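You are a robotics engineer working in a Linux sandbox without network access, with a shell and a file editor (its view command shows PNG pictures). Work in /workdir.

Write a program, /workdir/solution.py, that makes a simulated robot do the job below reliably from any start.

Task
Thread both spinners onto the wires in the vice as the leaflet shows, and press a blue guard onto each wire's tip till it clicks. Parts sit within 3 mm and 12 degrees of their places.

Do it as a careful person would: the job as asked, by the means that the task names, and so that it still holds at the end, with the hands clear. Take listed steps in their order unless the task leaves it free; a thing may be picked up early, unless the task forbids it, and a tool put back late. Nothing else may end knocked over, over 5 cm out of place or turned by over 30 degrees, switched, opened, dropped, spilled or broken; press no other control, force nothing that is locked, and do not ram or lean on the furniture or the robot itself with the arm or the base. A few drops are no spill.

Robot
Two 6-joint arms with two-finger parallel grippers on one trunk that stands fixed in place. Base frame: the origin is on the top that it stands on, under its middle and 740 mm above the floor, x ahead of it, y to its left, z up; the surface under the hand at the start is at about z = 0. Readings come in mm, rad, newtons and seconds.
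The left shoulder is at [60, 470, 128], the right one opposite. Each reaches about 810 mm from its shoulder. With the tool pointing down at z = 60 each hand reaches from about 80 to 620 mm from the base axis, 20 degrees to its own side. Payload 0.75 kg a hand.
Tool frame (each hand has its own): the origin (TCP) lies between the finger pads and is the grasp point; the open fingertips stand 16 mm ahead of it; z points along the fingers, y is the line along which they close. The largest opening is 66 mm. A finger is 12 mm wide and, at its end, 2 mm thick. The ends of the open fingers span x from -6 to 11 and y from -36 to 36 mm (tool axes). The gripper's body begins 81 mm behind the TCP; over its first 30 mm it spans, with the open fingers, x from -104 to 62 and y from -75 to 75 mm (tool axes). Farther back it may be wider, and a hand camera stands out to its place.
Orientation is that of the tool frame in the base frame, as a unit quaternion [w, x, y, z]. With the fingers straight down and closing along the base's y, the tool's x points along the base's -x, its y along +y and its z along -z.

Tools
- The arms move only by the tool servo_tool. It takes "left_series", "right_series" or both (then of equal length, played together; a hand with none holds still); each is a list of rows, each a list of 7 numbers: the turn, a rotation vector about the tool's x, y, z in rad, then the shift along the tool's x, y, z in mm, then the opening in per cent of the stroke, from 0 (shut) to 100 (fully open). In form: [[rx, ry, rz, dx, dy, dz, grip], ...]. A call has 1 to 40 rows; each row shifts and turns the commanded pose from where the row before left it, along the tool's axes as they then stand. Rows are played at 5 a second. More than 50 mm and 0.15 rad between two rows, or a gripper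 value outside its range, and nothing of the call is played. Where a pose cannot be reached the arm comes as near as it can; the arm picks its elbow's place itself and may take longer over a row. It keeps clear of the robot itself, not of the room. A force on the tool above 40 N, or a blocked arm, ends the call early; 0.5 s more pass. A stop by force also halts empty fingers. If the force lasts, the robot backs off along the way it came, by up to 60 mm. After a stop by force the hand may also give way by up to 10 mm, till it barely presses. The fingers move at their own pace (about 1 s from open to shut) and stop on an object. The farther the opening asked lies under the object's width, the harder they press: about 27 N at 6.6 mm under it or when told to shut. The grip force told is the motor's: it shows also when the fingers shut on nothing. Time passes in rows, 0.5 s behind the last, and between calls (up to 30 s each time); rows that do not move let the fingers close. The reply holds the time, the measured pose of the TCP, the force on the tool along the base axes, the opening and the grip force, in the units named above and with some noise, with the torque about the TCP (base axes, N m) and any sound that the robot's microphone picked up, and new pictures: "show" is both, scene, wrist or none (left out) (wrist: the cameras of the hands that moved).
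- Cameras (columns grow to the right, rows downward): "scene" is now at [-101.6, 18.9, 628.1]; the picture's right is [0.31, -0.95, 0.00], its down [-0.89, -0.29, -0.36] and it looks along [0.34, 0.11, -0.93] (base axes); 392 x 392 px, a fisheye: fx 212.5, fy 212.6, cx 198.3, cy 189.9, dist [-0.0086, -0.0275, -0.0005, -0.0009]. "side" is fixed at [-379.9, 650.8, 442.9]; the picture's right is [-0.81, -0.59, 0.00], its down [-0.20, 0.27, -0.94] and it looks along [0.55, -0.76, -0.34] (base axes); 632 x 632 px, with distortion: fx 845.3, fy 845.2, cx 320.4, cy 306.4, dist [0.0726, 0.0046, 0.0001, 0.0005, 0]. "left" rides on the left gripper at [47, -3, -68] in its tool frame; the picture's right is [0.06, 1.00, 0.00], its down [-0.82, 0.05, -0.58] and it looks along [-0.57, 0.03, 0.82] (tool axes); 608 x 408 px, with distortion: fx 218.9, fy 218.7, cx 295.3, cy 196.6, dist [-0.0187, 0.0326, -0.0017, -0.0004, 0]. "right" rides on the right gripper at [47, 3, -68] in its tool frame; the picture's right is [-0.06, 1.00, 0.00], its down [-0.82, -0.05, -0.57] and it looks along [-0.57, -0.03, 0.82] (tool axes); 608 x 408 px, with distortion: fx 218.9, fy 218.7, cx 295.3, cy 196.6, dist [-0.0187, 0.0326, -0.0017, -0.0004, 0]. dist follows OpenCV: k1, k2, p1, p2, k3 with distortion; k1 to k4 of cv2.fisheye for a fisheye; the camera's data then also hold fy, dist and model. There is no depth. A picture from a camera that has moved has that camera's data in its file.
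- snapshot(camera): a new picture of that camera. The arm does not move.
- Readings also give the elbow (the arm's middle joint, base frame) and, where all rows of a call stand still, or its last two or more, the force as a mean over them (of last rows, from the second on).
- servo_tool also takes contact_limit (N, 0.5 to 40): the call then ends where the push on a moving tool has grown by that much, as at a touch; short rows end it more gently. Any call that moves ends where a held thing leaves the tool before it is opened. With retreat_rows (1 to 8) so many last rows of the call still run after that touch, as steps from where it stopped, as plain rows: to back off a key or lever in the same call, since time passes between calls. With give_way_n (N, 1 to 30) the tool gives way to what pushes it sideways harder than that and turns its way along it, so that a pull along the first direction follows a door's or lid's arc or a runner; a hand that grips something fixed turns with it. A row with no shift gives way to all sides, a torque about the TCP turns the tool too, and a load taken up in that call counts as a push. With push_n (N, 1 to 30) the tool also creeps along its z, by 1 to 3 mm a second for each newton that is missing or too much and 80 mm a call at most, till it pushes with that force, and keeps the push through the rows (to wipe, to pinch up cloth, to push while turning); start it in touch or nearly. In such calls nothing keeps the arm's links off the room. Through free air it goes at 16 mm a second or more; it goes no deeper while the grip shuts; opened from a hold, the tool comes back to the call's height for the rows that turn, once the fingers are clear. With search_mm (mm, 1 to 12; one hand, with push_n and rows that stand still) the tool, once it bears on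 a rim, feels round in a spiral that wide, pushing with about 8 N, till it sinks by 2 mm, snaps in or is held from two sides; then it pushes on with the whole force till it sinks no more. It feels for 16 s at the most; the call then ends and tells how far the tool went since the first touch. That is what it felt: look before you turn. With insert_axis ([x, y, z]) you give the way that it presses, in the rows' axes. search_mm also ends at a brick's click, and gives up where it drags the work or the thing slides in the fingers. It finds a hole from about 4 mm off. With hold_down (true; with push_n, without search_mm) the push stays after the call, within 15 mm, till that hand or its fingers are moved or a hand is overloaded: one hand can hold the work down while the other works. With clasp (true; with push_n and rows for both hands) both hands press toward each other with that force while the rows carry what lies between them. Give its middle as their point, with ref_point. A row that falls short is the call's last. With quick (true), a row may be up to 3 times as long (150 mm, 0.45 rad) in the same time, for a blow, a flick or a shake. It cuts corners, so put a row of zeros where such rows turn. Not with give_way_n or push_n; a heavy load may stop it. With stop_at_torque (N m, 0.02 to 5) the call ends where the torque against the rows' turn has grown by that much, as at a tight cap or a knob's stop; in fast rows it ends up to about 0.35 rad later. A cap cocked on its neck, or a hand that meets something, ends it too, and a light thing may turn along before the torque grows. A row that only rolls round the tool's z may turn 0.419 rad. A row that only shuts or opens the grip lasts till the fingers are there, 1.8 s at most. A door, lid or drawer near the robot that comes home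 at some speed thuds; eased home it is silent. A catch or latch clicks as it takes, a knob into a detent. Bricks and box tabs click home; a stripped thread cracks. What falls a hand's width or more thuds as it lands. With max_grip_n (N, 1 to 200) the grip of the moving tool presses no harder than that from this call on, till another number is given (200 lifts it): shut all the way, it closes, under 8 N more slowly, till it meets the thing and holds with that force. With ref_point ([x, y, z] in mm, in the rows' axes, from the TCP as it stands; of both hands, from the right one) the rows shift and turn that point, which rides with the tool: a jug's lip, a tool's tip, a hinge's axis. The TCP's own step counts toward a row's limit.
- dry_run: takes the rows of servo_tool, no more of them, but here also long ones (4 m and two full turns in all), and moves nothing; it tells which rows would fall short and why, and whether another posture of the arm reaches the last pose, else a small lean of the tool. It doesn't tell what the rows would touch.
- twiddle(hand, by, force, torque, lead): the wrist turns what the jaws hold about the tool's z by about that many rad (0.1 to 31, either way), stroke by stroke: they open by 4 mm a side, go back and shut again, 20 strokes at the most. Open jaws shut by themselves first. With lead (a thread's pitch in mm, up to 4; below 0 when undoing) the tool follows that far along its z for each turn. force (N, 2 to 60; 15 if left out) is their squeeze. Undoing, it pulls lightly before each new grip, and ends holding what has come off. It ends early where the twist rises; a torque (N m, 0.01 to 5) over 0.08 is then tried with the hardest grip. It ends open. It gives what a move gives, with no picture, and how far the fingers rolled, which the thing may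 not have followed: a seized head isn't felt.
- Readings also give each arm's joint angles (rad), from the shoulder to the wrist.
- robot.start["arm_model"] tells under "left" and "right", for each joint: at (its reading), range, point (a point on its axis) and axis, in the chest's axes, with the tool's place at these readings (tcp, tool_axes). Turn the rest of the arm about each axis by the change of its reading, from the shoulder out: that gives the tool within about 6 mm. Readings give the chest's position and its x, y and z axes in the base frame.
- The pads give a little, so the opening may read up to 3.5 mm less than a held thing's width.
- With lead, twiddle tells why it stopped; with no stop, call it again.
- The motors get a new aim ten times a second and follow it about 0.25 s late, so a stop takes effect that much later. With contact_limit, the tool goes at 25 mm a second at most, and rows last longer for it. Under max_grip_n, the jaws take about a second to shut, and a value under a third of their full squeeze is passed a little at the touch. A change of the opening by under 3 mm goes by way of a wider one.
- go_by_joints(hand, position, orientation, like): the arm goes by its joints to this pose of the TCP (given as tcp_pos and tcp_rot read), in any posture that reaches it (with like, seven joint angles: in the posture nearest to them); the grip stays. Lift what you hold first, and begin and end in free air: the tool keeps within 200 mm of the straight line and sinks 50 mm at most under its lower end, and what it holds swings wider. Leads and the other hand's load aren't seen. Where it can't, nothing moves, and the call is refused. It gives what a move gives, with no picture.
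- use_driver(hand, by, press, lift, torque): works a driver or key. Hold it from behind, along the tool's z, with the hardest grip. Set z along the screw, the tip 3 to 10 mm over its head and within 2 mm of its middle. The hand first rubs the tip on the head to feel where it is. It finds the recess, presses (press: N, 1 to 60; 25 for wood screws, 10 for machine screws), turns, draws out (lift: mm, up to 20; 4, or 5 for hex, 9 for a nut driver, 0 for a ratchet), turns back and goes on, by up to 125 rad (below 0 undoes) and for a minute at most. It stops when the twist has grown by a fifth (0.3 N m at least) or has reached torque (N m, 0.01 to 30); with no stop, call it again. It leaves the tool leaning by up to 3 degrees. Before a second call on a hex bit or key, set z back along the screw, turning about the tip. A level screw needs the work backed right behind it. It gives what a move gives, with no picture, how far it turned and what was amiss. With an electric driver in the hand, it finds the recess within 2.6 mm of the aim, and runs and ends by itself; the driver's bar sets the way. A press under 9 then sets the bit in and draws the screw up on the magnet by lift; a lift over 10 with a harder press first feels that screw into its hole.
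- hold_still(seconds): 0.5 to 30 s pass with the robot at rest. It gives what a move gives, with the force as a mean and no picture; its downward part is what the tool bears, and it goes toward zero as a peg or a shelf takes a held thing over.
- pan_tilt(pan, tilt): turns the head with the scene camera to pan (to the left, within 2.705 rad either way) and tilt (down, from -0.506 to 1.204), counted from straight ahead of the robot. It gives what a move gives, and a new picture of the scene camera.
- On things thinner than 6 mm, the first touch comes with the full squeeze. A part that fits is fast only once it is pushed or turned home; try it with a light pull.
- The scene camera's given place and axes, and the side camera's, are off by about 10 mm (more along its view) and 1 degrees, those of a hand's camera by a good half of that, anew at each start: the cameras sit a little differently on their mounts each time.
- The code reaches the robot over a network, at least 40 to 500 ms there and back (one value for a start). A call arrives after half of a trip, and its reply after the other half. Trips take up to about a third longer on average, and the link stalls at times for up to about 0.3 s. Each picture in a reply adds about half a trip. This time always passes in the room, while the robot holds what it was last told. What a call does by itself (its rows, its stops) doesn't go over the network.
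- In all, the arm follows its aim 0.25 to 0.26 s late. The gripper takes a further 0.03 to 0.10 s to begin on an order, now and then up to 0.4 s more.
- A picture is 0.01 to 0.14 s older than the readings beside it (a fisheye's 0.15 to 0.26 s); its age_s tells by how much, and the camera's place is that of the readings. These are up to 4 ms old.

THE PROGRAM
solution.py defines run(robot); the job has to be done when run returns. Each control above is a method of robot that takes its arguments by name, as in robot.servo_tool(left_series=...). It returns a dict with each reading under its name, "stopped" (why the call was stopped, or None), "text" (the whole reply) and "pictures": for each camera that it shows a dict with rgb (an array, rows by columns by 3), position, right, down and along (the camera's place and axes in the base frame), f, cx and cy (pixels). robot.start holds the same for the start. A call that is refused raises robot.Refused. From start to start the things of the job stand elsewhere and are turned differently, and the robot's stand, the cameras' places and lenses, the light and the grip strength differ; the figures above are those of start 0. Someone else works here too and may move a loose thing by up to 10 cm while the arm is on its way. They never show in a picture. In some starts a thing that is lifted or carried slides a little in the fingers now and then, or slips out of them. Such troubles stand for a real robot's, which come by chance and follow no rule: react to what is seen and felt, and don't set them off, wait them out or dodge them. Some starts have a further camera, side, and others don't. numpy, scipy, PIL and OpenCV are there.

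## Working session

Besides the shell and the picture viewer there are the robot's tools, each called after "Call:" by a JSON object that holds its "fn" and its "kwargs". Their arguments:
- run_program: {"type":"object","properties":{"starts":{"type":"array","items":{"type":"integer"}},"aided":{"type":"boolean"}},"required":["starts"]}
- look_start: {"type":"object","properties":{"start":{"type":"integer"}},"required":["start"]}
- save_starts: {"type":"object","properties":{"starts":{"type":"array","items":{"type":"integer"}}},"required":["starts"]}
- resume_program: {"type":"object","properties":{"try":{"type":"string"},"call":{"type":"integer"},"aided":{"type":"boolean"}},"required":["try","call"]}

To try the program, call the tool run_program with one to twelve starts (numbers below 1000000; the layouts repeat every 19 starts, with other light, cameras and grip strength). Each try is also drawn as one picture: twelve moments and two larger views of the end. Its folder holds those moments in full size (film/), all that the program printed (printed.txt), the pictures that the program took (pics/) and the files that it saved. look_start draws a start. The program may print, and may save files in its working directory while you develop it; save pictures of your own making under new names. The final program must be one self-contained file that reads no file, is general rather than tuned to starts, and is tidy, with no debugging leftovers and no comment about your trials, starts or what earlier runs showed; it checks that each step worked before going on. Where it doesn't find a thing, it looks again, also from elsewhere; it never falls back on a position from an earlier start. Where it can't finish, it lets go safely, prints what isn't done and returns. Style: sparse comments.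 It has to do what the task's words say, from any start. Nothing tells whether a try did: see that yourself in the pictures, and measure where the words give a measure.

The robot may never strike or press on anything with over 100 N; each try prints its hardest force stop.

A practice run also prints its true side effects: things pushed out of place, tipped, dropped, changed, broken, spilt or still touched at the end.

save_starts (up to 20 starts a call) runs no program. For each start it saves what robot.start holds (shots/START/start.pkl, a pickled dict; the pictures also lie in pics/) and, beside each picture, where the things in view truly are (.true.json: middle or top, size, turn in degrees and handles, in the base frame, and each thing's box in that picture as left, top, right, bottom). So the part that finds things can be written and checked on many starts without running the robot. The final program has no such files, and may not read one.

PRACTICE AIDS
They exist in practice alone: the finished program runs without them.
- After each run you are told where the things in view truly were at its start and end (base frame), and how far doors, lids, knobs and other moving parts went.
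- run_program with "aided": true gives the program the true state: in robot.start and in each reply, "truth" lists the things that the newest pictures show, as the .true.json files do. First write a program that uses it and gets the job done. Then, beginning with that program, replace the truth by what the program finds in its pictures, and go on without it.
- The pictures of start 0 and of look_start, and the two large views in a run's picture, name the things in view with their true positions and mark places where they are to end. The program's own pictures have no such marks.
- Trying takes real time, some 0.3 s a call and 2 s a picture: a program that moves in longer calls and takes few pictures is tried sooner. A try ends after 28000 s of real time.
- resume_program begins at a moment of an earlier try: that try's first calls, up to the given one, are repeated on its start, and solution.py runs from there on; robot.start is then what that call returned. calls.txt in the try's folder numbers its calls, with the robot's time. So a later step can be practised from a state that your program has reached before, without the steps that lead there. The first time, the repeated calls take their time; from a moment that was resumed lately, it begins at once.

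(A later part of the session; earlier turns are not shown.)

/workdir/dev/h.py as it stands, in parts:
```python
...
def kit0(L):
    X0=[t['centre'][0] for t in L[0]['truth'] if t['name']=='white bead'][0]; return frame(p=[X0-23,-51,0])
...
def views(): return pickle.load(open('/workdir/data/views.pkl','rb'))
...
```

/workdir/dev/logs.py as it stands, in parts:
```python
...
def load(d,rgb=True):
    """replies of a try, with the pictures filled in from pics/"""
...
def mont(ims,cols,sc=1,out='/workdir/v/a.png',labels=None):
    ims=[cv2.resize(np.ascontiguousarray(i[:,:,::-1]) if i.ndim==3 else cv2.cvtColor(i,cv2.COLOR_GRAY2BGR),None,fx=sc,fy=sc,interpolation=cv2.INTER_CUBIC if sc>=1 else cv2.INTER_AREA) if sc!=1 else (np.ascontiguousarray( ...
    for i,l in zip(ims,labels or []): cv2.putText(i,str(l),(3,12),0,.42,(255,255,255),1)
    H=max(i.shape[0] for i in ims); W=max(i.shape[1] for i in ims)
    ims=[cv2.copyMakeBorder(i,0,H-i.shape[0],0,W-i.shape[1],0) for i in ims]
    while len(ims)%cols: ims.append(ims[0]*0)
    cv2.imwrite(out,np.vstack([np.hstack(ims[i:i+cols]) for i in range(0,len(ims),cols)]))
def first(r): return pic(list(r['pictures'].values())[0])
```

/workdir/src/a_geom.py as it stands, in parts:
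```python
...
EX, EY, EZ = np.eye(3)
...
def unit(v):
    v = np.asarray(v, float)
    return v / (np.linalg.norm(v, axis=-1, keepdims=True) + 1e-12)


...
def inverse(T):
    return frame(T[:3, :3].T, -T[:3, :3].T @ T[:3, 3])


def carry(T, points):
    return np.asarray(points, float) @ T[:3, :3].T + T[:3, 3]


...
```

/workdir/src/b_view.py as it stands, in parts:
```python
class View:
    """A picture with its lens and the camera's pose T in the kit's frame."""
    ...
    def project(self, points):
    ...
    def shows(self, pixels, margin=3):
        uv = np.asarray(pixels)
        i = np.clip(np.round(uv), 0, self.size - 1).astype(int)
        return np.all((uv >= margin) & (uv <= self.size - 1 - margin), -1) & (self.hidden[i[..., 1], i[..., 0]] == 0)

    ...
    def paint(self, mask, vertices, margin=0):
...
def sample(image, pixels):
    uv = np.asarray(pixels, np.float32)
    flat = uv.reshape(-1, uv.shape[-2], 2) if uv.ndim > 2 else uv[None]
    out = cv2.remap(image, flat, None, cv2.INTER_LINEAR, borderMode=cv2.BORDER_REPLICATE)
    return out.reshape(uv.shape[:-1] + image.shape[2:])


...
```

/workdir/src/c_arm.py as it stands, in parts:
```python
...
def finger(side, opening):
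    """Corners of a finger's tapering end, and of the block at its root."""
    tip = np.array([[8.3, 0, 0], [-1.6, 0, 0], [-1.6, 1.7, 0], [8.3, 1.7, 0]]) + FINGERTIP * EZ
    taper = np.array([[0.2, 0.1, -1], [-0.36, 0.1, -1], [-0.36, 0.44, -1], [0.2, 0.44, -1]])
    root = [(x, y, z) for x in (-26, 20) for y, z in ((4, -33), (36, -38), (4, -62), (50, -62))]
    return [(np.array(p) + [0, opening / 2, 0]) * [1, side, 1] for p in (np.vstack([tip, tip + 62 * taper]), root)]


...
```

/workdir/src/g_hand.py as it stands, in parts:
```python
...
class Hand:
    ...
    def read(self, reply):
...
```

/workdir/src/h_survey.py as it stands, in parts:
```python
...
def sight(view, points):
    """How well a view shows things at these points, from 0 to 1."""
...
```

View /workdir/v/a.png

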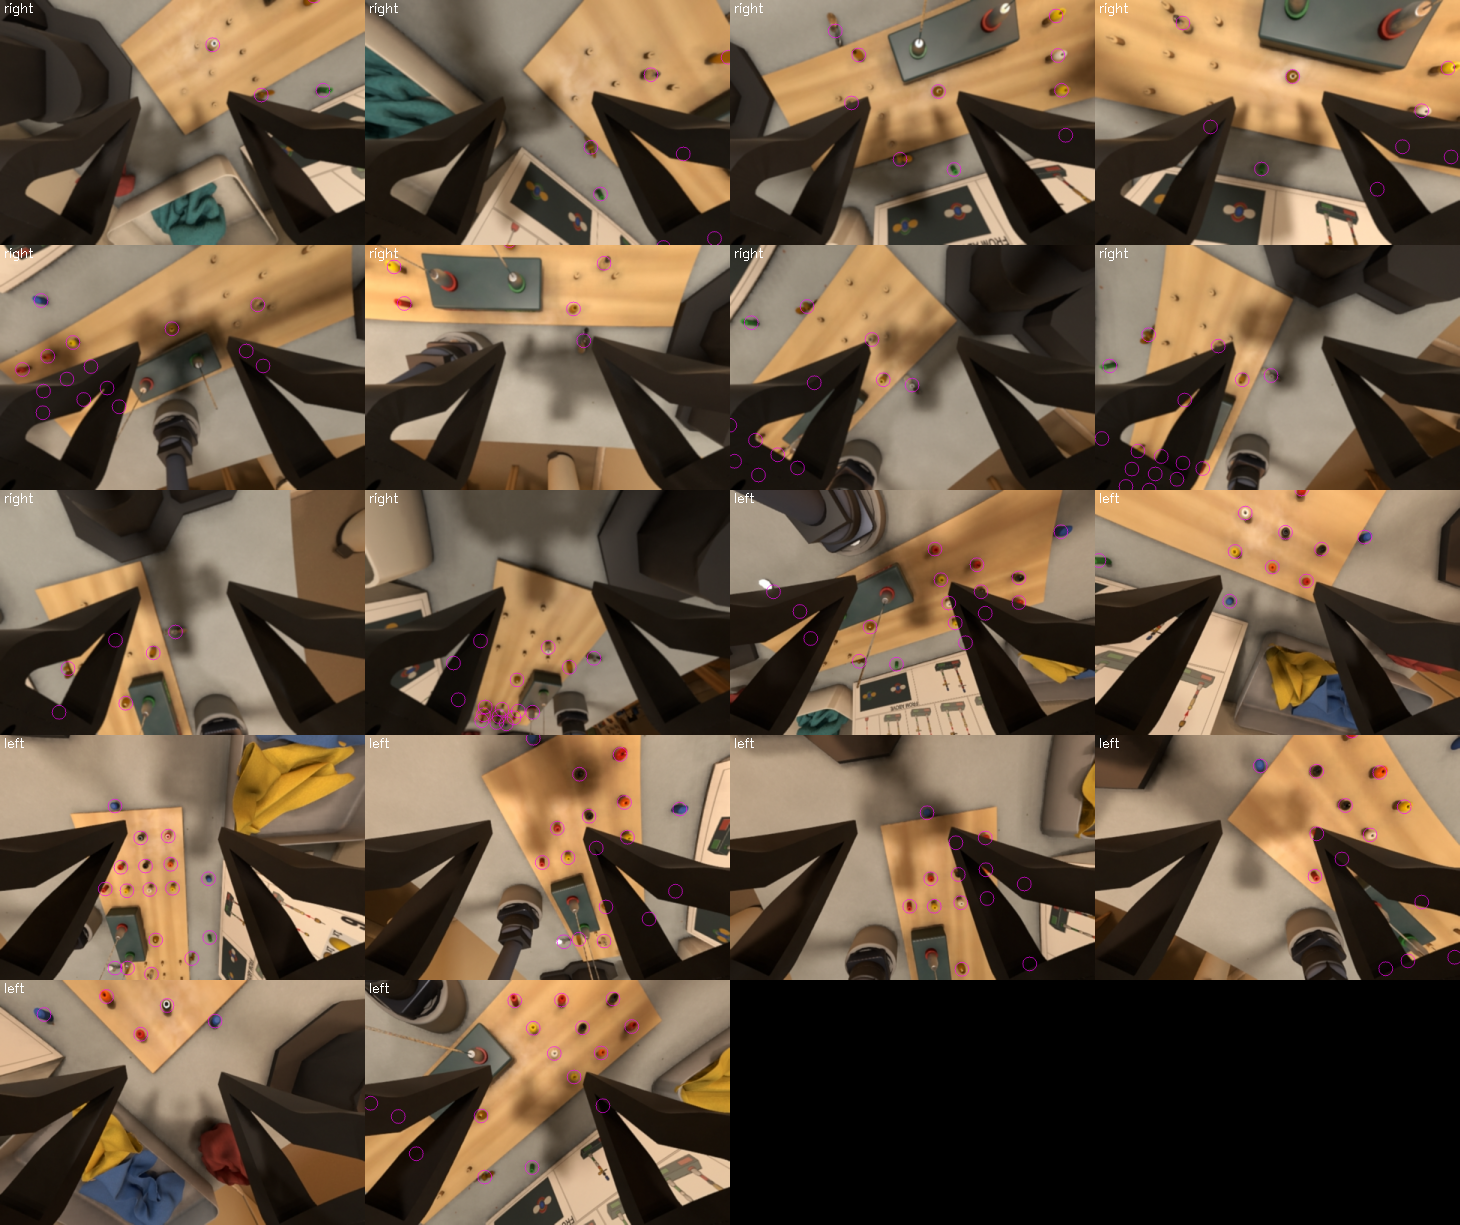

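Call:
{"fn": "run_program", "kwargs": {"starts": [8,9,12,13,14,16,18,1,2,5], "aided": true}}

```text
start 8: the program ran to its end; ended at 97 s after 36 calls; force stops 0; side effects: none; picture: runs/010_start8/film.png
truly, at the start (base frame, mm): red sleeve middle [341.0, -45.0, 5.0], turned 83.0 degrees; black bead middle [243.0, 149.0, 22.0], turned -90.0 degrees; brass spinner body middle [341.0, -383.0, 6.0], turned -116.0 degrees; yellow bead middle [295.0, 89.0, 22.0], turned -90.0 degrees; brass bell weight middle [100.0, -42.0, 7.0], turned 83.0 degrees; red bead middle [191.0, 149.0, 22.0], turned -90.0 degrees; silver twin blade middle [349.0, 125.0, 6.0], turned 50.0 degrees; red bead middle [295.0, 209.0, 22.0], turned -90.0 degrees; green sleeve middle [261.0, -57.0, 18.0], turned 29.0 degrees; white bead middle [243.0, 89.0, 22.0], turned -90.0 degrees; silver spinner body middle [371.0, -31.0, 10.0], turned 45.0 degrees; orange bead middle [295.0, 149.0, 22.0], turned -90.0 degrees; yellow bead middle [191.0, 89.0, 22.0], turned -90.0 degrees; brass twin blade middle [316.0, -312.0, 15.0], turned -46.0 degrees; black bead middle [243.0, 209.0, 22.0], turned -90.0 degrees; blue tip guard middle [290.0, 37.0, 17.0], turned 73.0 degrees
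truly, at the end (base frame, mm): red sleeve middle [341.0, -45.0, 5.0], turned 83.0 degrees; black bead middle [243.0, 149.0, 22.0], turned -90.0 degrees; brass spinner body middle [341.0, -383.0, 6.0], turned -116.0 degrees; yellow bead middle [295.0, 89.0, 22.0], turned -90.0 degrees; brass bell weight middle [100.0, -42.0, 7.0], turned 83.0 degrees; red bead middle [191.0, 149.0, 22.0], turned -90.0 degrees; silver twin blade middle [349.0, 125.0, 6.0], turned 50.0 degrees; red bead middle [295.0, 209.0, 22.0], turned -90.0 degrees; green sleeve middle [261.0, -57.0, 18.0], turned 29.0 degrees; white bead middle [243.0, 89.0, 22.0], turned -90.0 degrees; silver spinner body middle [371.0, -31.0, 10.0], turned 45.0 degrees; orange bead middle [295.0, 149.0, 22.0], turned -90.0 degrees; yellow bead middle [191.0, 89.0, 22.0], turned -90.0 degrees; brass twin blade middle [316.0, -312.0, 15.0], turned -46.0 degrees; black bead middle [243.0, 209.0, 22.0], turned -90.0 degrees; blue tip guard middle [290.0, 37.0, 17.0], turned 73.0 degrees
True [-10. -11.   0.   2.   1. -14.  -6.  -4.  -1.  59.  22.  -6.]
True [ -8.  -6.   0.  -0.   0.  -3.  -1.  -1.  -2.  -2.   2. -60.]
[121, 430, 94, 247, 201, 278, 36, 42, 275, 95, 299, 81, 214, 244, 219, 156, 84, 268] 0.0

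start 9: the program ran to its end; ended at 76 s after 36 calls; force stops 0; side effects: none; picture: runs/010_start9/film.png
truly, at the start (base frame, mm): red sleeve middle [191.0, -297.0, 5.0], turned 68.0 degrees; black bead middle [343.0, 149.0, 22.0], turned -90.0 degrees; brass spinner body middle [439.0, -368.0, 13.0], turned -53.0 degrees; yellow bead middle [395.0, 89.0, 22.0], turned -90.0 degrees; brass bell weight middle [295.0, -220.0, 16.0], turned 176.0 degrees; red bead middle [291.0, 149.0, 22.0], turned -90.0 degrees; silver twin blade middle [295.0, -359.0, 15.0], turned -178.0 degrees; red bead middle [395.0, 209.0, 22.0], turned -90.0 degrees; green sleeve middle [369.0, -97.0, 18.0], turned -163.0 degrees; white bead middle [343.0, 89.0, 22.0], turned -90.0 degrees; silver spinner body middle [192.0, -79.0, 10.0], turned 59.0 degrees; orange bead middle [395.0, 149.0, 22.0], turned -90.0 degrees; yellow bead middle [291.0, 89.0, 22.0], turned -90.0 degrees; brass twin blade middle [456.0, -204.0, 6.0], turned 94.0 degrees; black bead middle [343.0, 209.0, 22.0], turned -90.0 degrees; blue tip guard middle [206.0, -15.0, 6.0], turned 90.0 degrees
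truly, at the end (base frame, mm): red sleeve middle [191.0, -297.0, 5.0], turned 68.0 degrees; black bead middle [343.0, 149.0, 22.0], turned -90.0 degrees; brass spinner body middle [439.0, -368.0, 13.0], turned -53.0 degrees; yellow bead middle [395.0, 89.0, 22.0], turned -90.0 degrees; brass bell weight middle [295.0, -220.0, 16.0], turned 176.0 degrees; red bead middle [291.0, 149.0, 22.0], turned -90.0 degrees; silver twin blade middle [295.0, -359.0, 15.0], turned -178.0 degrees; red bead middle [395.0, 209.0, 22.0], turned -90.0 degrees; green sleeve middle [369.0, -97.0, 18.0], turned -163.0 degrees; white bead middle [343.0, 89.0, 22.0], turned -90.0 degrees; silver spinner body middle [192.0, -79.0, 10.0], turned 59.0 degrees; orange bead middle [395.0, 149.0, 22.0], turned -90.0 degrees; yellow bead middle [291.0, 89.0, 22.0], turned -90.0 degrees; brass twin blade middle [456.0, -204.0, 6.0], turned 94.0 degrees; black bead middle [343.0, 209.0, 22.0], turned -90.0 degrees; blue tip guard middle [206.0, -15.0, 6.0], turned 90.0 degrees
True [ -1.  -4.  -0.   0.  -1. -12.  -5.  -1.  -2.  33. -23.  56.]
True [ 14.  -4.   1.   1.   1.   2.   1.   2.  -2.  -5.  35. -61.]
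[91, 207, 24, 72, 230, 138, 135, 57, 49, 100, 104, 141, 164, 290, 182, 112, 76, 253] 0.0

start 12: the program ran to its end; ended at 82 s after 37 calls; force stops 0; side effects: none; picture: runs/010_start12/film.png
truly, at the start (base frame, mm): red sleeve middle [134.0, -347.0, 18.0], turned 147.0 degrees; black bead middle [193.0, 149.0, 22.0], turned -90.0 degrees; brass spinner body middle [49.0, -237.0, 13.0], turned -74.0 degrees; yellow bead middle [245.0, 89.0, 22.0], turned -90.0 degrees; brass bell weight middle [260.0, -161.0, 16.0], turned -67.0 degrees; red bead middle [141.0, 149.0, 22.0], turned -90.0 degrees; silver twin blade middle [271.0, -235.0, 15.0], turned -132.0 degrees; red bead middle [245.0, 209.0, 22.0], turned -90.0 degrees; white bead middle [193.0, 89.0, 22.0], turned -90.0 degrees; silver spinner body middle [292.0, 83.0, 6.0], turned -84.0 degrees; orange bead middle [245.0, 149.0, 22.0], turned -90.0 degrees; yellow bead middle [141.0, 89.0, 22.0], turned -90.0 degrees; brass twin blade middle [325.0, -36.0, 6.0], turned -85.0 degrees; black bead middle [193.0, 209.0, 22.0], turned -90.0 degrees; blue tip guard middle [316.0, -222.0, 8.0], turned -159.0 degrees; blue tip guard middle [214.0, -11.0, 17.0], turned 63.0 degrees
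truly, at the end (base frame, mm): red sleeve middle [134.0, -347.0, 18.0], turned 147.0 degrees; black bead middle [193.0, 149.0, 22.0], turned -90.0 degrees; brass spinner body middle [49.0, -237.0, 13.0], turned -74.0 degrees; yellow bead middle [245.0, 89.0, 22.0], turned -90.0 degrees; brass bell weight middle [260.0, -161.0, 16.0], turned -67.0 degrees; red bead middle [141.0, 149.0, 22.0], turned -90.0 degrees; silver twin blade middle [271.0, -235.0, 15.0], turned -132.0 degrees; red bead middle [245.0, 209.0, 22.0], turned -90.0 degrees; green sleeve middle [119.0, -178.0, 18.0], turned -126.0 degrees; white bead middle [193.0, 89.0, 22.0], turned -90.0 degrees; silver spinner body middle [292.0, 83.0, 6.0], turned -84.0 degrees; orange bead middle [245.0, 149.0, 22.0], turned -90.0 degrees; yellow bead middle [141.0, 89.0, 22.0], turned -90.0 degrees; brass twin blade middle [325.0, -36.0, 6.0], turned -85.0 degrees; black bead middle [193.0, 209.0, 22.0], turned -90.0 degrees; blue tip guard middle [316.0, -222.0, 8.0], turned -159.0 degrees
True [ -3.  -3.   0.  -0.   1.  -7.  -3.   0.  -4.  11. -37.  38.]
True [18. -1.  1.  0.  1. -5. -2.  0.  0.  1. 17. 43.]
[99, 265, 41, 95, 183, 200, 185, 299, 334, 71, 83, 187, 224, 134, 233, 227, 222, 45] 0.0

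start 13: the program ran to its end; ended at 97 s after 36 calls; force stops 0; side effects: none; picture: runs/010_start13/film.png
truly, at the start (base frame, mm): red sleeve middle [220.0, -253.0, 18.0], turned 144.0 degrees; black bead middle [343.0, 149.0, 22.0], turned -90.0 degrees; brass spinner body middle [412.0, 26.0, 22.0], turned 66.0 degrees; yellow bead middle [395.0, 89.0, 22.0], turned -90.0 degrees; brass bell weight middle [364.0, -401.0, 8.0], turned 74.0 degrees; red bead middle [291.0, 149.0, 22.0], turned -90.0 degrees; silver twin blade middle [318.0, -281.0, 15.0], turned -157.0 degrees; red bead middle [395.0, 209.0, 22.0], turned -90.0 degrees; green sleeve middle [264.0, -227.0, 18.0], turned -79.0 degrees; white bead middle [343.0, 89.0, 22.0], turned -90.0 degrees; silver spinner body middle [412.0, -285.0, 19.0], turned 131.0 degrees; orange bead middle [395.0, 149.0, 22.0], turned -90.0 degrees; yellow bead middle [291.0, 89.0, 22.0], turned -90.0 degrees; brass twin blade middle [475.0, -231.0, 6.0], turned -106.0 degrees; black bead middle [343.0, 209.0, 22.0], turned -90.0 degrees; blue tip guard middle [367.0, 283.0, 6.0], turned 177.0 degrees
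truly, at the end (base frame, mm): red sleeve middle [220.0, -253.0, 18.0], turned 144.0 degrees; black bead middle [343.0, 149.0, 22.0], turned -90.0 degrees; brass spinner body middle [412.0, 26.0, 22.0], turned 66.0 degrees; yellow bead middle [395.0, 89.0, 22.0], turned -90.0 degrees; brass bell weight middle [364.0, -401.0, 8.0], turned 74.0 degrees; red bead middle [291.0, 149.0, 22.0], turned -90.0 degrees; silver twin blade middle [318.0, -281.0, 15.0], turned -157.0 degrees; red bead middle [395.0, 209.0, 22.0], turned -90.0 degrees; green sleeve middle [264.0, -227.0, 18.0], turned -79.0 degrees; white bead middle [343.0, 89.0, 22.0], turned -90.0 degrees; silver spinner body middle [412.0, -285.0, 19.0], turned 131.0 degrees; orange bead middle [395.0, 149.0, 22.0], turned -90.0 degrees; yellow bead middle [291.0, 89.0, 22.0], turned -90.0 degrees; brass twin blade middle [475.0, -231.0, 6.0], turned -106.0 degrees; black bead middle [343.0, 209.0, 22.0], turned -90.0 degrees; blue tip guard middle [367.0, 283.0, 6.0], turned 177.0 degrees
True [  1. -18.  -0.   3.   1.  -2.  -1.  -4.   2.  26.  -3. -13.]
True [ -2. -16.  -0.  -0.  -0.   4.   2.   0.   0. -12.  -1. -76.]
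[103, 186, 28, 131, 287, 140, 149, 25, 79, 100, 134, 154, 268, 191, 256, 76, 83, 259] 0.0

start 14: the program ran to its end; ended at 86 s after 36 calls; force stops 0; side effects: none; picture: runs/010_start14/film.png
truly, at the start (base frame, mm): red sleeve middle [204.0, -369.0, 9.0], turned 65.0 degrees; black bead middle [243.0, 149.0, 22.0], turned -90.0 degrees; brass spinner body middle [284.0, -332.0, 22.0], turned 83.0 degrees; yellow bead middle [295.0, 89.0, 22.0], turned -90.0 degrees; brass bell weight middle [368.0, -45.0, 8.0], turned 108.0 degrees; red bead middle [191.0, 149.0, 22.0], turned -90.0 degrees; silver twin blade middle [342.0, 69.0, 7.0], turned 143.0 degrees; red bead middle [295.0, 209.0, 22.0], turned -90.0 degrees; green sleeve middle [232.0, 40.0, 18.0], turned -148.0 degrees; white bead middle [243.0, 89.0, 22.0], turned -90.0 degrees; silver spinner body middle [348.0, -217.0, 10.0], turned -12.0 degrees; orange bead middle [295.0, 149.0, 22.0], turned -90.0 degrees; yellow bead middle [191.0, 89.0, 22.0], turned -90.0 degrees; brass twin blade middle [186.0, -205.0, 16.0], turned -134.0 degrees; black bead middle [243.0, 209.0, 22.0], turned -90.0 degrees; blue tip guard middle [99.0, -264.0, 8.0], turned -135.0 degrees
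truly, at the end (base frame, mm): red sleeve middle [204.0, -369.0, 9.0], turned 65.0 degrees; black bead middle [243.0, 149.0, 22.0], turned -90.0 degrees; brass spinner body middle [284.0, -332.0, 22.0], turned 83.0 degrees; yellow bead middle [295.0, 89.0, 22.0], turned -90.0 degrees; brass bell weight middle [368.0, -45.0, 8.0], turned 108.0 degrees; red bead middle [191.0, 149.0, 22.0], turned -90.0 degrees; silver twin blade middle [342.0, 69.0, 7.0], turned 143.0 degrees; red bead middle [295.0, 209.0, 22.0], turned -90.0 degrees; green sleeve middle [232.0, 40.0, 18.0], turned -148.0 degrees; white bead middle [243.0, 89.0, 22.0], turned -90.0 degrees; silver spinner body middle [348.0, -217.0, 10.0], turned -12.0 degrees; orange bead middle [295.0, 149.0, 22.0], turned -90.0 degrees; yellow bead middle [191.0, 89.0, 22.0], turned -90.0 degrees; brass twin blade middle [186.0, -205.0, 16.0], turned -134.0 degrees; black bead middle [243.0, 209.0, 22.0], turned -90.0 degrees; blue tip guard middle [99.0, -264.0, 8.0], turned -135.0 degrees
True [ 10.   9.   1.   1.   1.  -6.  -3.  -3.  -1.  46.  31. -51.]
True [ -0.   8.   0.   1.  -1.  -2.  -1.   2.   1.  34.   8. -12.]
[205, 40, 61, 117, 198, 251, 81, 111, 113, 45, 79, 95, 210, 255, 218, 117, 140, 213] 0.0

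start 16: the program ran to its end; ended at 79 s after 36 calls; force stops 0; side effects: none; picture: runs/010_start16/film.png
truly, at the start (base frame, mm): red sleeve middle [259.0, 35.0, 18.0], turned 121.0 degrees; black bead middle [243.0, 149.0, 22.0], turned -90.0 degrees; brass spinner body middle [385.0, -129.0, 13.0], turned 153.0 degrees; yellow bead middle [295.0, 89.0, 22.0], turned -90.0 degrees; brass bell weight middle [164.0, -283.0, 16.0], turned 131.0 degrees; red bead middle [191.0, 149.0, 22.0], turned -90.0 degrees; silver twin blade middle [321.0, -228.0, 15.0], turned -130.0 degrees; red bead middle [295.0, 209.0, 22.0], turned -90.0 degrees; green sleeve middle [224.0, -298.0, 18.0], turned 125.0 degrees; white bead middle [243.0, 89.0, 22.0], turned -90.0 degrees; silver spinner body middle [376.0, -44.0, 10.0], turned 171.0 degrees; orange bead middle [295.0, 149.0, 22.0], turned -90.0 degrees; yellow bead middle [191.0, 89.0, 22.0], turned -90.0 degrees; brass twin blade middle [233.0, -368.0, 8.0], turned 77.0 degrees; black bead middle [243.0, 209.0, 22.0], turned -90.0 degrees; blue tip guard middle [156.0, 56.0, 17.0], turned 70.0 degrees
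truly, at the end (base frame, mm): red sleeve middle [259.0, 35.0, 18.0], turned 121.0 degrees; black bead middle [243.0, 149.0, 22.0], turned -90.0 degrees; brass spinner body middle [385.0, -129.0, 13.0], turned 153.0 degrees; yellow bead middle [295.0, 89.0, 22.0], turned -90.0 degrees; brass bell weight middle [164.0, -283.0, 16.0], turned 131.0 degrees; red bead middle [191.0, 149.0, 22.0], turned -90.0 degrees; silver twin blade middle [321.0, -228.0, 15.0], turned -130.0 degrees; red bead middle [295.0, 209.0, 22.0], turned -90.0 degrees; green sleeve middle [224.0, -298.0, 18.0], turned 125.0 degrees; white bead middle [243.0, 89.0, 22.0], turned -90.0 degrees; silver spinner body middle [376.0, -44.0, 10.0], turned 171.0 degrees; orange bead middle [295.0, 149.0, 22.0], turned -90.0 degrees; yellow bead middle [191.0, 89.0, 22.0], turned -90.0 degrees; brass twin blade middle [233.0, -368.0, 8.0], turned 77.0 degrees; black bead middle [243.0, 209.0, 22.0], turned -90.0 degrees; blue tip guard middle [156.0, 56.0, 17.0], turned 70.0 degrees
True [-20.  -3.   0.  -0.   0.  -9.  -4.  -1.  -2.  46. -10. -10.]
True [-20.  -5.  -1.   3.  -3.  -5.  -2.   6.   3.  44.   4.  -0.]
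[204, 218, 224, 88, 419, 41, 40, 47, 236, 312, 267, 102, 73, 153, 213, 228, 82, 249] 0.0

start 18: the program ran to its end; ended at 78 s after 36 calls; force stops 0; side effects: none; picture: runs/010_start18/film.png
truly, at the start (base frame, mm): red sleeve middle [391.0, -237.0, 9.0], turned -85.0 degrees; black bead middle [243.0, 149.0, 22.0], turned -90.0 degrees; brass spinner body middle [363.0, 11.0, 13.0], turned 134.0 degrees; yellow bead middle [295.0, 89.0, 22.0], turned -90.0 degrees; brass bell weight middle [372.0, -327.0, 7.0], turned 124.0 degrees; red bead middle [191.0, 149.0, 22.0], turned -90.0 degrees; silver twin blade middle [296.0, 16.0, 15.0], turned -99.0 degrees; red bead middle [295.0, 209.0, 22.0], turned -90.0 degrees; green sleeve middle [290.0, -59.0, 18.0], turned 123.0 degrees; white bead middle [243.0, 89.0, 22.0], turned -90.0 degrees; silver spinner body middle [383.0, 57.0, 10.0], turned 110.0 degrees; orange bead middle [295.0, 149.0, 22.0], turned -90.0 degrees; yellow bead middle [191.0, 89.0, 22.0], turned -90.0 degrees; brass twin blade middle [190.0, -375.0, 6.0], turned 156.0 degrees; black bead middle [243.0, 209.0, 22.0], turned -90.0 degrees; blue tip guard middle [367.0, -107.0, 8.0], turned 152.0 degrees
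truly, at the end (base frame, mm): red sleeve middle [391.0, -237.0, 9.0], turned -85.0 degrees; black bead middle [243.0, 149.0, 22.0], turned -90.0 degrees; brass spinner body middle [363.0, 11.0, 13.0], turned 134.0 degrees; yellow bead middle [295.0, 89.0, 22.0], turned -90.0 degrees; brass bell weight middle [372.0, -327.0, 7.0], turned 124.0 degrees; red bead middle [191.0, 149.0, 22.0], turned -90.0 degrees; silver twin blade middle [296.0, 16.0, 15.0], turned -99.0 degrees; red bead middle [295.0, 209.0, 22.0], turned -90.0 degrees; green sleeve middle [290.0, -59.0, 18.0], turned 123.0 degrees; white bead middle [243.0, 89.0, 22.0], turned -90.0 degrees; silver spinner body middle [383.0, 57.0, 10.0], turned 110.0 degrees; orange bead middle [295.0, 149.0, 22.0], turned -90.0 degrees; yellow bead middle [191.0, 89.0, 22.0], turned -90.0 degrees; brass twin blade middle [190.0, -375.0, 6.0], turned 156.0 degrees; black bead middle [243.0, 209.0, 22.0], turned -90.0 degrees; blue tip guard middle [367.0, -107.0, 8.0], turned 152.0 degrees
True [ -7.   1.   0.  -1.   1. -11.  -5.  -1.  -1.  38.  -5.  19.]
True [ -9.   2.  -0.   1.  -1.  -1.  -0.   2.   0.  19. -18.   2.]
[86, 143, 90, 259, 265, 37, 68, 249, 88, 220, 49, 177, 272, 240, 221, 139, 61, 218] 0.0

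start 1: the program ran to its end; ended at 73 s after 35 calls; force stops 0; side effects: none; picture: runs/010_start1/film.png
truly, at the start (base frame, mm): red sleeve middle [362.0, -34.0, 9.0], turned 34.0 degrees; black bead middle [243.0, 149.0, 22.0], turned -90.0 degrees; brass spinner body middle [94.0, -185.0, 13.0], turned 148.0 degrees; yellow bead middle [295.0, 89.0, 22.0], turned -90.0 degrees; brass bell weight middle [345.0, -243.0, 7.0], turned 166.0 degrees; red bead middle [191.0, 149.0, 22.0], turned -90.0 degrees; silver twin blade middle [145.0, -207.0, 15.0], turned 34.0 degrees; red bead middle [295.0, 209.0, 22.0], turned -90.0 degrees; green sleeve middle [396.0, -130.0, 9.0], turned 96.0 degrees; white bead middle [243.0, 89.0, 22.0], turned -90.0 degrees; silver spinner body middle [153.0, -259.0, 19.0], turned 54.0 degrees; orange bead middle [295.0, 149.0, 22.0], turned -90.0 degrees; yellow bead middle [191.0, 89.0, 22.0], turned -90.0 degrees; brass twin blade middle [142.0, -325.0, 15.0], turned 152.0 degrees; black bead middle [243.0, 209.0, 22.0], turned -90.0 degrees; blue tip guard middle [290.0, -158.0, 17.0], turned 85.0 degrees
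truly, at the end (base frame, mm): red sleeve middle [362.0, -34.0, 9.0], turned 34.0 degrees; black bead middle [243.0, 149.0, 22.0], turned -90.0 degrees; brass spinner body middle [94.0, -185.0, 13.0], turned 148.0 degrees; yellow bead middle [295.0, 89.0, 22.0], turned -90.0 degrees; brass bell weight middle [345.0, -243.0, 7.0], turned 166.0 degrees; red bead middle [191.0, 149.0, 22.0], turned -90.0 degrees; silver twin blade middle [145.0, -207.0, 15.0], turned 34.0 degrees; red bead middle [295.0, 209.0, 22.0], turned -90.0 degrees; green sleeve middle [396.0, -130.0, 9.0], turned 96.0 degrees; white bead middle [243.0, 89.0, 22.0], turned -90.0 degrees; silver spinner body middle [153.0, -259.0, 19.0], turned 54.0 degrees; orange bead middle [295.0, 149.0, 22.0], turned -90.0 degrees; yellow bead middle [191.0, 89.0, 22.0], turned -90.0 degrees; brass twin blade middle [142.0, -325.0, 15.0], turned 152.0 degrees; black bead middle [243.0, 209.0, 22.0], turned -90.0 degrees; blue tip guard middle [290.0, -158.0, 17.0], turned 85.0 degrees
True [-5. 10.  0. -1. -2.  7.  3.  1. -1.  5. -9. 16.]
True [-13.  13.   0.   1.   1.  13.   6.   1.   0. -26.   8. -26.]
[102, 241, 145, 34, 447, 94, 230, 248, 271, 139, 232, 172, 250, 220, 109, 251, 239, 58] 0.0

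start 2: the program ran to its end; ended at 76 s after 36 calls; force stops 0; side effects: none; picture: runs/010_start2/film.png
truly, at the start (base frame, mm): red sleeve middle [186.0, -241.0, 18.0], turned 31.0 degrees; black bead middle [243.0, 149.0, 22.0], turned -90.0 degrees; brass spinner body middle [282.0, -242.0, 22.0], turned -125.0 degrees; yellow bead middle [295.0, 89.0, 22.0], turned -90.0 degrees; brass bell weight middle [254.0, -160.0, 16.0], turned -32.0 degrees; red bead middle [191.0, 149.0, 22.0], turned -90.0 degrees; silver twin blade middle [183.0, -336.0, 15.0], turned 134.0 degrees; red bead middle [295.0, 209.0, 22.0], turned -90.0 degrees; green sleeve middle [332.0, -269.0, 9.0], turned -63.0 degrees; white bead middle [243.0, 89.0, 22.0], turned -90.0 degrees; silver spinner body middle [126.0, -308.0, 19.0], turned -50.0 degrees; orange bead middle [295.0, 149.0, 22.0], turned -90.0 degrees; yellow bead middle [191.0, 89.0, 22.0], turned -90.0 degrees; brass twin blade middle [315.0, -306.0, 15.0], turned -164.0 degrees; black bead middle [243.0, 209.0, 22.0], turned -90.0 degrees; blue tip guard middle [265.0, -111.0, 17.0], turned 51.0 degrees
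truly, at the end (base frame, mm): red sleeve middle [186.0, -241.0, 18.0], turned 31.0 degrees; black bead middle [243.0, 149.0, 22.0], turned -90.0 degrees; brass spinner body middle [282.0, -242.0, 22.0], turned -125.0 degrees; yellow bead middle [295.0, 89.0, 22.0], turned -90.0 degrees; brass bell weight middle [254.0, -160.0, 16.0], turned -32.0 degrees; red bead middle [191.0, 149.0, 22.0], turned -90.0 degrees; silver twin blade middle [183.0, -336.0, 15.0], turned 134.0 degrees; red bead middle [295.0, 209.0, 22.0], turned -90.0 degrees; green sleeve middle [332.0, -269.0, 9.0], turned -63.0 degrees; white bead middle [243.0, 89.0, 22.0], turned -90.0 degrees; silver spinner body middle [126.0, -308.0, 19.0], turned -50.0 degrees; orange bead middle [295.0, 149.0, 22.0], turned -90.0 degrees; yellow bead middle [191.0, 89.0, 22.0], turned -90.0 degrees; brass twin blade middle [315.0, -306.0, 15.0], turned -164.0 degrees; black bead middle [243.0, 209.0, 22.0], turned -90.0 degrees; blue tip guard middle [265.0, -111.0, 17.0], turned 51.0 degrees
True [ -6.  -4.  -0.  -0.  -1. -18.  -8.  -1.   0.  72.   1.  45.]
True [ -0.   5.   1.  -1.   1.   0.   0.  -2.  -2. -27. -11. -23.]
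[95, 227, 24, 286, 96, 234, 186, 326, 76, 256, 164, 228, 262, 262, 174, 239, 205, 64] 0.0

start 5: the program ran to its end; ended at 92 s after 37 calls; force stops 0; side effects: none; picture: runs/010_start5/film.png
truly, at the start (base frame, mm): red sleeve middle [388.0, -174.0, 9.0], turned 121.0 degrees; black bead middle [293.0, 149.0, 22.0], turned -90.0 degrees; brass spinner body middle [187.0, -296.0, 22.0], turned -20.0 degrees; yellow bead middle [345.0, 89.0, 22.0], turned -90.0 degrees; brass bell weight middle [325.0, -267.0, 16.0], turned 151.0 degrees; red bead middle [241.0, 149.0, 22.0], turned -90.0 degrees; silver twin blade middle [256.0, -232.0, 15.0], turned 103.0 degrees; red bead middle [345.0, 209.0, 22.0], turned -90.0 degrees; green sleeve middle [215.0, -311.0, 18.0], turned 14.0 degrees; white bead middle [293.0, 89.0, 22.0], turned -90.0 degrees; silver spinner body middle [448.0, -259.0, 10.0], turned -136.0 degrees; orange bead middle [345.0, 149.0, 22.0], turned -90.0 degrees; yellow bead middle [241.0, 89.0, 22.0], turned -90.0 degrees; brass twin blade middle [429.0, -190.0, 6.0], turned -56.0 degrees; black bead middle [293.0, 209.0, 22.0], turned -90.0 degrees; blue tip guard middle [422.0, 88.0, 8.0], turned -126.0 degrees
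truly, at the end (base frame, mm): red sleeve middle [388.0, -174.0, 9.0], turned 121.0 degrees; black bead middle [293.0, 149.0, 22.0], turned -90.0 degrees; brass spinner body middle [187.0, -296.0, 22.0], turned -20.0 degrees; yellow bead middle [345.0, 89.0, 22.0], turned -90.0 degrees; brass bell weight middle [325.0, -267.0, 16.0], turned 151.0 degrees; red bead middle [241.0, 149.0, 22.0], turned -90.0 degrees; silver twin blade middle [256.0, -232.0, 15.0], turned 103.0 degrees; red bead middle [345.0, 209.0, 22.0], turned -90.0 degrees; green sleeve middle [215.0, -311.0, 18.0], turned 14.0 degrees; white bead middle [293.0, 89.0, 22.0], turned -90.0 degrees; silver spinner body middle [448.0, -259.0, 10.0], turned -136.0 degrees; orange bead middle [345.0, 149.0, 22.0], turned -90.0 degrees; yellow bead middle [241.0, 89.0, 22.0], turned -90.0 degrees; brass twin blade middle [429.0, -190.0, 6.0], turned -56.0 degrees; black bead middle [293.0, 209.0, 22.0], turned -90.0 degrees; blue tip guard middle [422.0, 88.0, 8.0], turned -126.0 degrees
True [ 14.  -0.   0.  -2.  -1.  11.   5.   1.  -0. -29.  -3.  -0.]
True [  0.  -4.   0.  -1.  -0.  13.   6.  -1.  -1. -17. -14.  10.]
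[104, 230, 28, 90, 319, 367, 85, 116, 92, 122, 86, 155, 174, 269, 112, 218, 279, 223] 0.0
```

```bash
cd /workdir; for d in runs/009_* runs/010_*; do n=data/s${d##*start}; mkdir -p $n; cp -r $d/pics $n/img; cp $d/log.pkl $d/views.pkl $n/; done; du -sh data
cat > dev/sv.py <<'E'
from dev.h import *
SS=(0,1,2,3,4,5,6,8,9,12,13,14,16,18)
def runname(s): return ('009' if s in (0,3,4,6) else '010')+'_start%d'%s
def survey_views(s):
    run=runname(s); L=load(run); S=pickle.load(open('/workdir/runs/'+run+'/views.pkl','rb'))
    rs=[r for r in L if r.get('pictures') and r['name']=='servo_tool'][-len(S):]
    out=[]
    for r,(T,tool,_) in zip(rs,S):
        name=list(r['pictures'])[0]
        v=View(first(r),T); v.tool=tool; v.hand=name; v.truth=r.get('truth')
        for side in (-1,1):
            for P in finger(side,r[name+'_width']): v.paint(v.hidden,carry(tool,P),2)
        out.append(v)
    return L,out
def all_truth(L):
    K=inverse(kit0(L)); seen={}
    for r in L:
        for t in r.get('truth') or []:
            if 'centre' not in t: continue
            p=carry(K,t['centre']); key=t['name']
            if key.endswith('bead') or 'guard' in key: key+=str(np.round(p[:2]/30).astype(int))
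            seen[key]=dict(t,p=p)
    return list(seen.values())
E
cat > /tmp/t.py <<'E'
from dev.sv import *
ims=[];lab=[]
for s in (8,12,14,16):
    L,V=survey_views(s); tr=all_truth(L)
    for t in tr:
        if 'bead' in t['name'] or 'sleeve' in t['name'] or 'guard' in t['name']: continue
        sc=[sight(v,t['p'][None])[0] for v in V]; o=np.argsort(sc)[::-1][:3]
        for i in o: ims.append(aim(V[i],t['p'],30,120)); lab.append('%d %.1f'%(t['tilt'],sc[i]))
mont(ims,12,1,labels=lab)
for s in SS:
    L=load(runname(s),False); tr=all_truth(L); print(s,len(tr),[(t['name'][:14],t['tilt'],t['p'][2]) for t in tr if t['tilt']>3])
E
python3 -c "exec(open('/tmp/t.py').read())"
```

```text
302M	data
0 17 [('brass twin bla', 97, np.float64(6.0))]
1 16 []
2 16 []
3 16 [('brass bell wei', 116, np.float64(7.0))]
4 16 [('brass twin bla', 97, np.float64(15.0))]
5 16 []
6 17 [('red sleeve', 90, np.float64(5.0))]
8 16 [('red sleeve', 90, np.float64(5.0)), ('brass spinner ', 85, np.float64(6.0))]
9 16 [('red sleeve', 90, np.float64(5.0)), ('blue tip guard', 90, np.float64(6.0))]
12 17 [('silver spinner', 83, np.float64(6.0))]
13 16 [('brass bell wei', 100, np.float64(8.0)), ('blue tip guard', 90, np.float64(6.0))]
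14 16 [('brass bell wei', 100, np.float64(8.0)), ('silver twin bl', 25, np.float64(7.0)), ('brass twin bla', 25, np.float64(16.0))]
16 16 [('brass twin bla', 31, np.float64(8.0))]
18 16 [('brass twin bla', 97, np.float64(6.0))]
```

View /workdir/v/a.png

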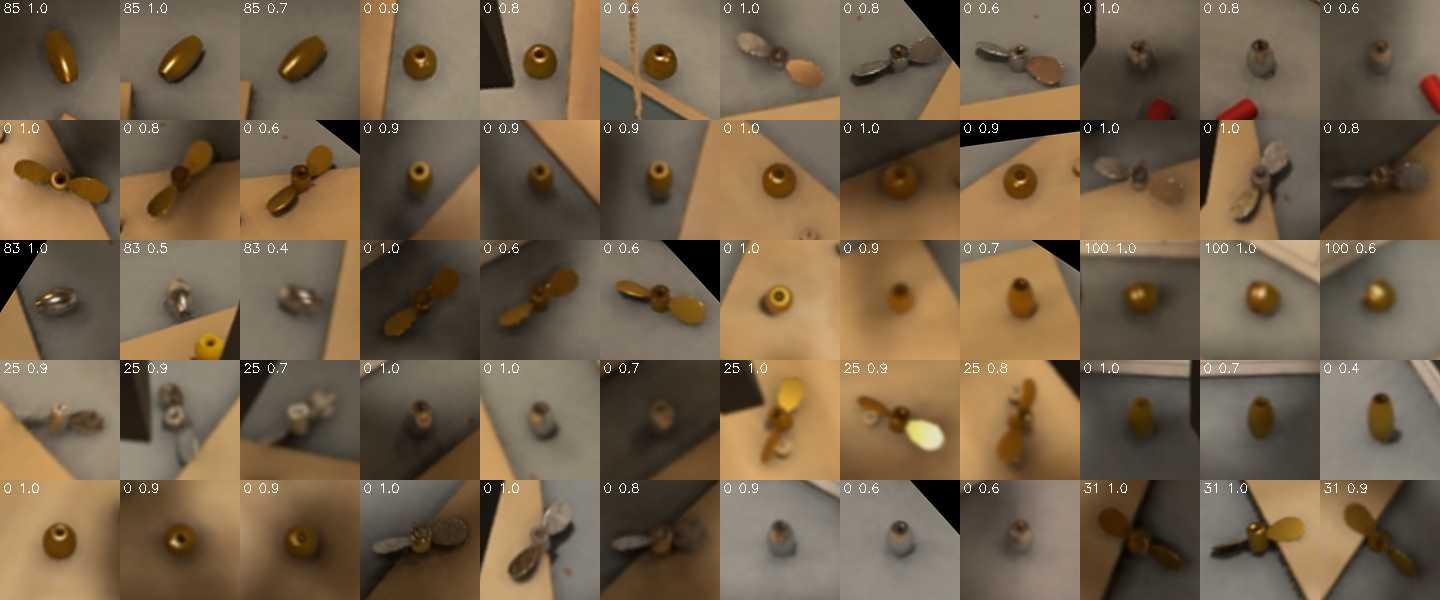

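```bash
cd /workdir; cat > /tmp/t.py <<'E'
from dev.sv import *
from collections import defaultdict
D=defaultdict(list); D2=defaultdict(list)
for s in SS:
    L,V=survey_views(s); tr=all_truth(L)
    u,w=np.mgrid[-95:96:10,-300:301:15].reshape(2,-1); P=np.c_[u,w,0*u+9]; P=P[(np.abs(w)>110)|(u>20)]
    Q=np.c_[np.r_[np.full(40,-130),np.full(40,130)],np.tile(np.linspace(-350,350,40),2),np.zeros(80)]
    wb={}
    for h in ('left','right'):
        c=[];b=[]
        for v in V:
            if v.hand!=h: continue
            uv=v.project(P); c.append(np.log(sample(v.rgb,uv)+12)[v.shows(uv)])
            uv=v.project(Q); b.append(np.log(sample(v.rgb,uv)+12)[v.shows(uv)])
        wb[h]=np.median(np.vstack(c),0); D['wood'].append(wb[h]); D['bench'].append(np.median(np.vstack(b),0)); D2['bench'].append(D['bench'][-1]-wb[h])
    for t in tr:
        for v in V:
            if sight(v,t['p'][None])[0]<.4: continue
            z=unit(t['p']-v.eye); x=unit(np.cross(z,EZ)); y=np.cross(z,x); a=np.linspace(0,6.28,24)[:,None]
            c=np.median(np.log(sample(v.rgb,v.project(t['p']+3.6*(np.cos(a)*x+np.sin(a)*y)))+12),0)
            k=t['name'].split()[0]+(' bead' if 'bead' in t['name'] else '')
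            D[k].append(c); D2[k].append(c-wb[v.hand])
for DD in (D,D2):
  for k,c in DD.items():
    c=np.array(c); f=np.c_[c[:,0]-c[:,1],c[:,1]-c[:,2],c.max(1)]
    print('%-12s'%k,len(c),'r-g',np.percentile(f[:,0],[2,50,98]),'g-b',np.percentile(f[:,1],[2,50,98]),'max',np.percentile(f[:,2],[2,50,98]))
  print()
E
python3 -c "exec(open('/tmp/t.py').read())"
```

```text
wood         28 r-g [0.21 0.27 0.32] g-b [0.38 0.43 0.47] max [4.82 5.22 5.44]
bench        28 r-g [0.02 0.08 0.13] g-b [0.08 0.13 0.17] max [4.59 5.   5.22]
red          56 r-g [0.83 1.05 1.36] g-b [0.15 0.32 0.63] max [4.15 4.72 5.38]
black bead   170 r-g [0.03 0.27 0.35] g-b [0.04 0.36 0.54] max [3.29 3.91 4.96]
yellow bead  136 r-g [0.21 0.31 0.38] g-b [1.39 1.73 2.09] max [4.6  5.16 5.47]
brass        162 r-g [0.26 0.41 0.53] g-b [0.71 1.19 1.56] max [4.03 4.64 5.14]
red bead     139 r-g [0.6  1.3  1.48] g-b [0.1  0.45 0.61] max [4.28 5.04 5.36]
silver       122 r-g [0.03 0.21 0.32] g-b [0.04 0.33 0.5 ] max [4.22 4.67 5.41]
green        53 r-g [-0.48 -0.3  -0.15] g-b [0.49 0.8  0.95] max [3.64 4.33 4.82]
white bead   74 r-g [0.08 0.17 0.26] g-b [0.14 0.25 0.33] max [4.55 5.18 5.53]
orange bead  73 r-g [0.8  0.92 1.01] g-b [0.86 1.16 1.53] max [4.68 5.26 5.49]
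blue         64 r-g [-0.33 -0.22 -0.03] g-b [-0.49 -0.4  -0.23] max [3.95 4.53 4.96]

bench        28 r-g [-0.21 -0.19 -0.17] g-b [-0.32 -0.3  -0.29] max [0.17 0.25 0.36]
red          56 r-g [0.56 0.77 1.08] g-b [-0.26 -0.13  0.19] max [-1.   -0.5  -0.06]
black bead   170 r-g [-0.24 -0.    0.07] g-b [-0.4  -0.07  0.09] max [-1.61 -1.27  0.31]
yellow bead  136 r-g [-0.03  0.04  0.09] g-b [0.97 1.29 1.66] max [-0.52 -0.05  0.15]
brass        162 r-g [0.01 0.17 0.25] g-b [0.3  0.76 1.12] max [-1.15 -0.58 -0.18]
red bead     139 r-g [0.37 1.03 1.2 ] g-b [-0.33  0.03  0.17] max [-0.7  -0.18  0.07]
silver       122 r-g [-0.26 -0.04  0.06] g-b [-0.4  -0.08  0.08] max [-0.82 -0.35  0.84]
green        53 r-g [-0.76 -0.56 -0.4 ] g-b [0.05 0.38 0.51] max [-1.16 -0.67 -0.06]
white bead   74 r-g [-0.17 -0.09 -0.03] g-b [-0.28 -0.19 -0.12] max [-0.01  0.19  0.63]
orange bead  73 r-g [0.53 0.65 0.72] g-b [0.43 0.73 1.1 ] max [-0.34 -0.    0.18]
blue         64 r-g [-0.59 -0.5  -0.3 ] g-b [-0.92 -0.84 -0.69] max [-0.57 -0.01  0.41]
```

```bash
cd /workdir; cat > /tmp/t.py <<'E'
from dev.sv import *
u,w=np.mgrid[-230:200:1.5,-430:430:1.5]; G=np.dstack([u,w,0*u+11]); ims=[]
for s in (8,14,16):
    L,V=survey_views(s); tr=all_truth(L); t0=time.time()
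    tot=np.zeros(u.shape); W=tot+0.15
    for v in V:
        uv=v.project(G); c=np.log(sample(v.rgb,uv)+12); q=np.clip((c-2.4)*78,0,255).astype(np.uint8)
        odd=np.linalg.norm(q.astype(np.float32)-cv2.medianBlur(q,19),axis=-1)/78
        wt=cv2.resize(sight(v,G[::3,::3].reshape(-1,3)).reshape(G[::3,::3].shape[:2]),u.shape[::-1])
        tot+=wt*np.sqrt(np.minimum(odd,.6)); W+=wt
    m=cv2.GaussianBlur((tot/W)**2,(0,0),2); print(time.time()-t0)
    im=np.dstack([np.clip(m*700,0,255).astype(np.uint8)]*3); im[...,2]=np.maximum(im[...,2],(W<0.9)*120)
    for t in tr: cv2.circle(im,(int((t['p'][1]+430)/1.5),int((t['p'][0]+230)/1.5)),12,(255,0,255) if 'silver' not in t['name'] else (0,255,0),1)
    ims.append(im)
mont(ims,2,1.3)
E
python3 -c "exec(open('/tmp/t.py').read())"
```

```text
0.8222739696502686
0.8301498889923096
0.7627894878387451
```

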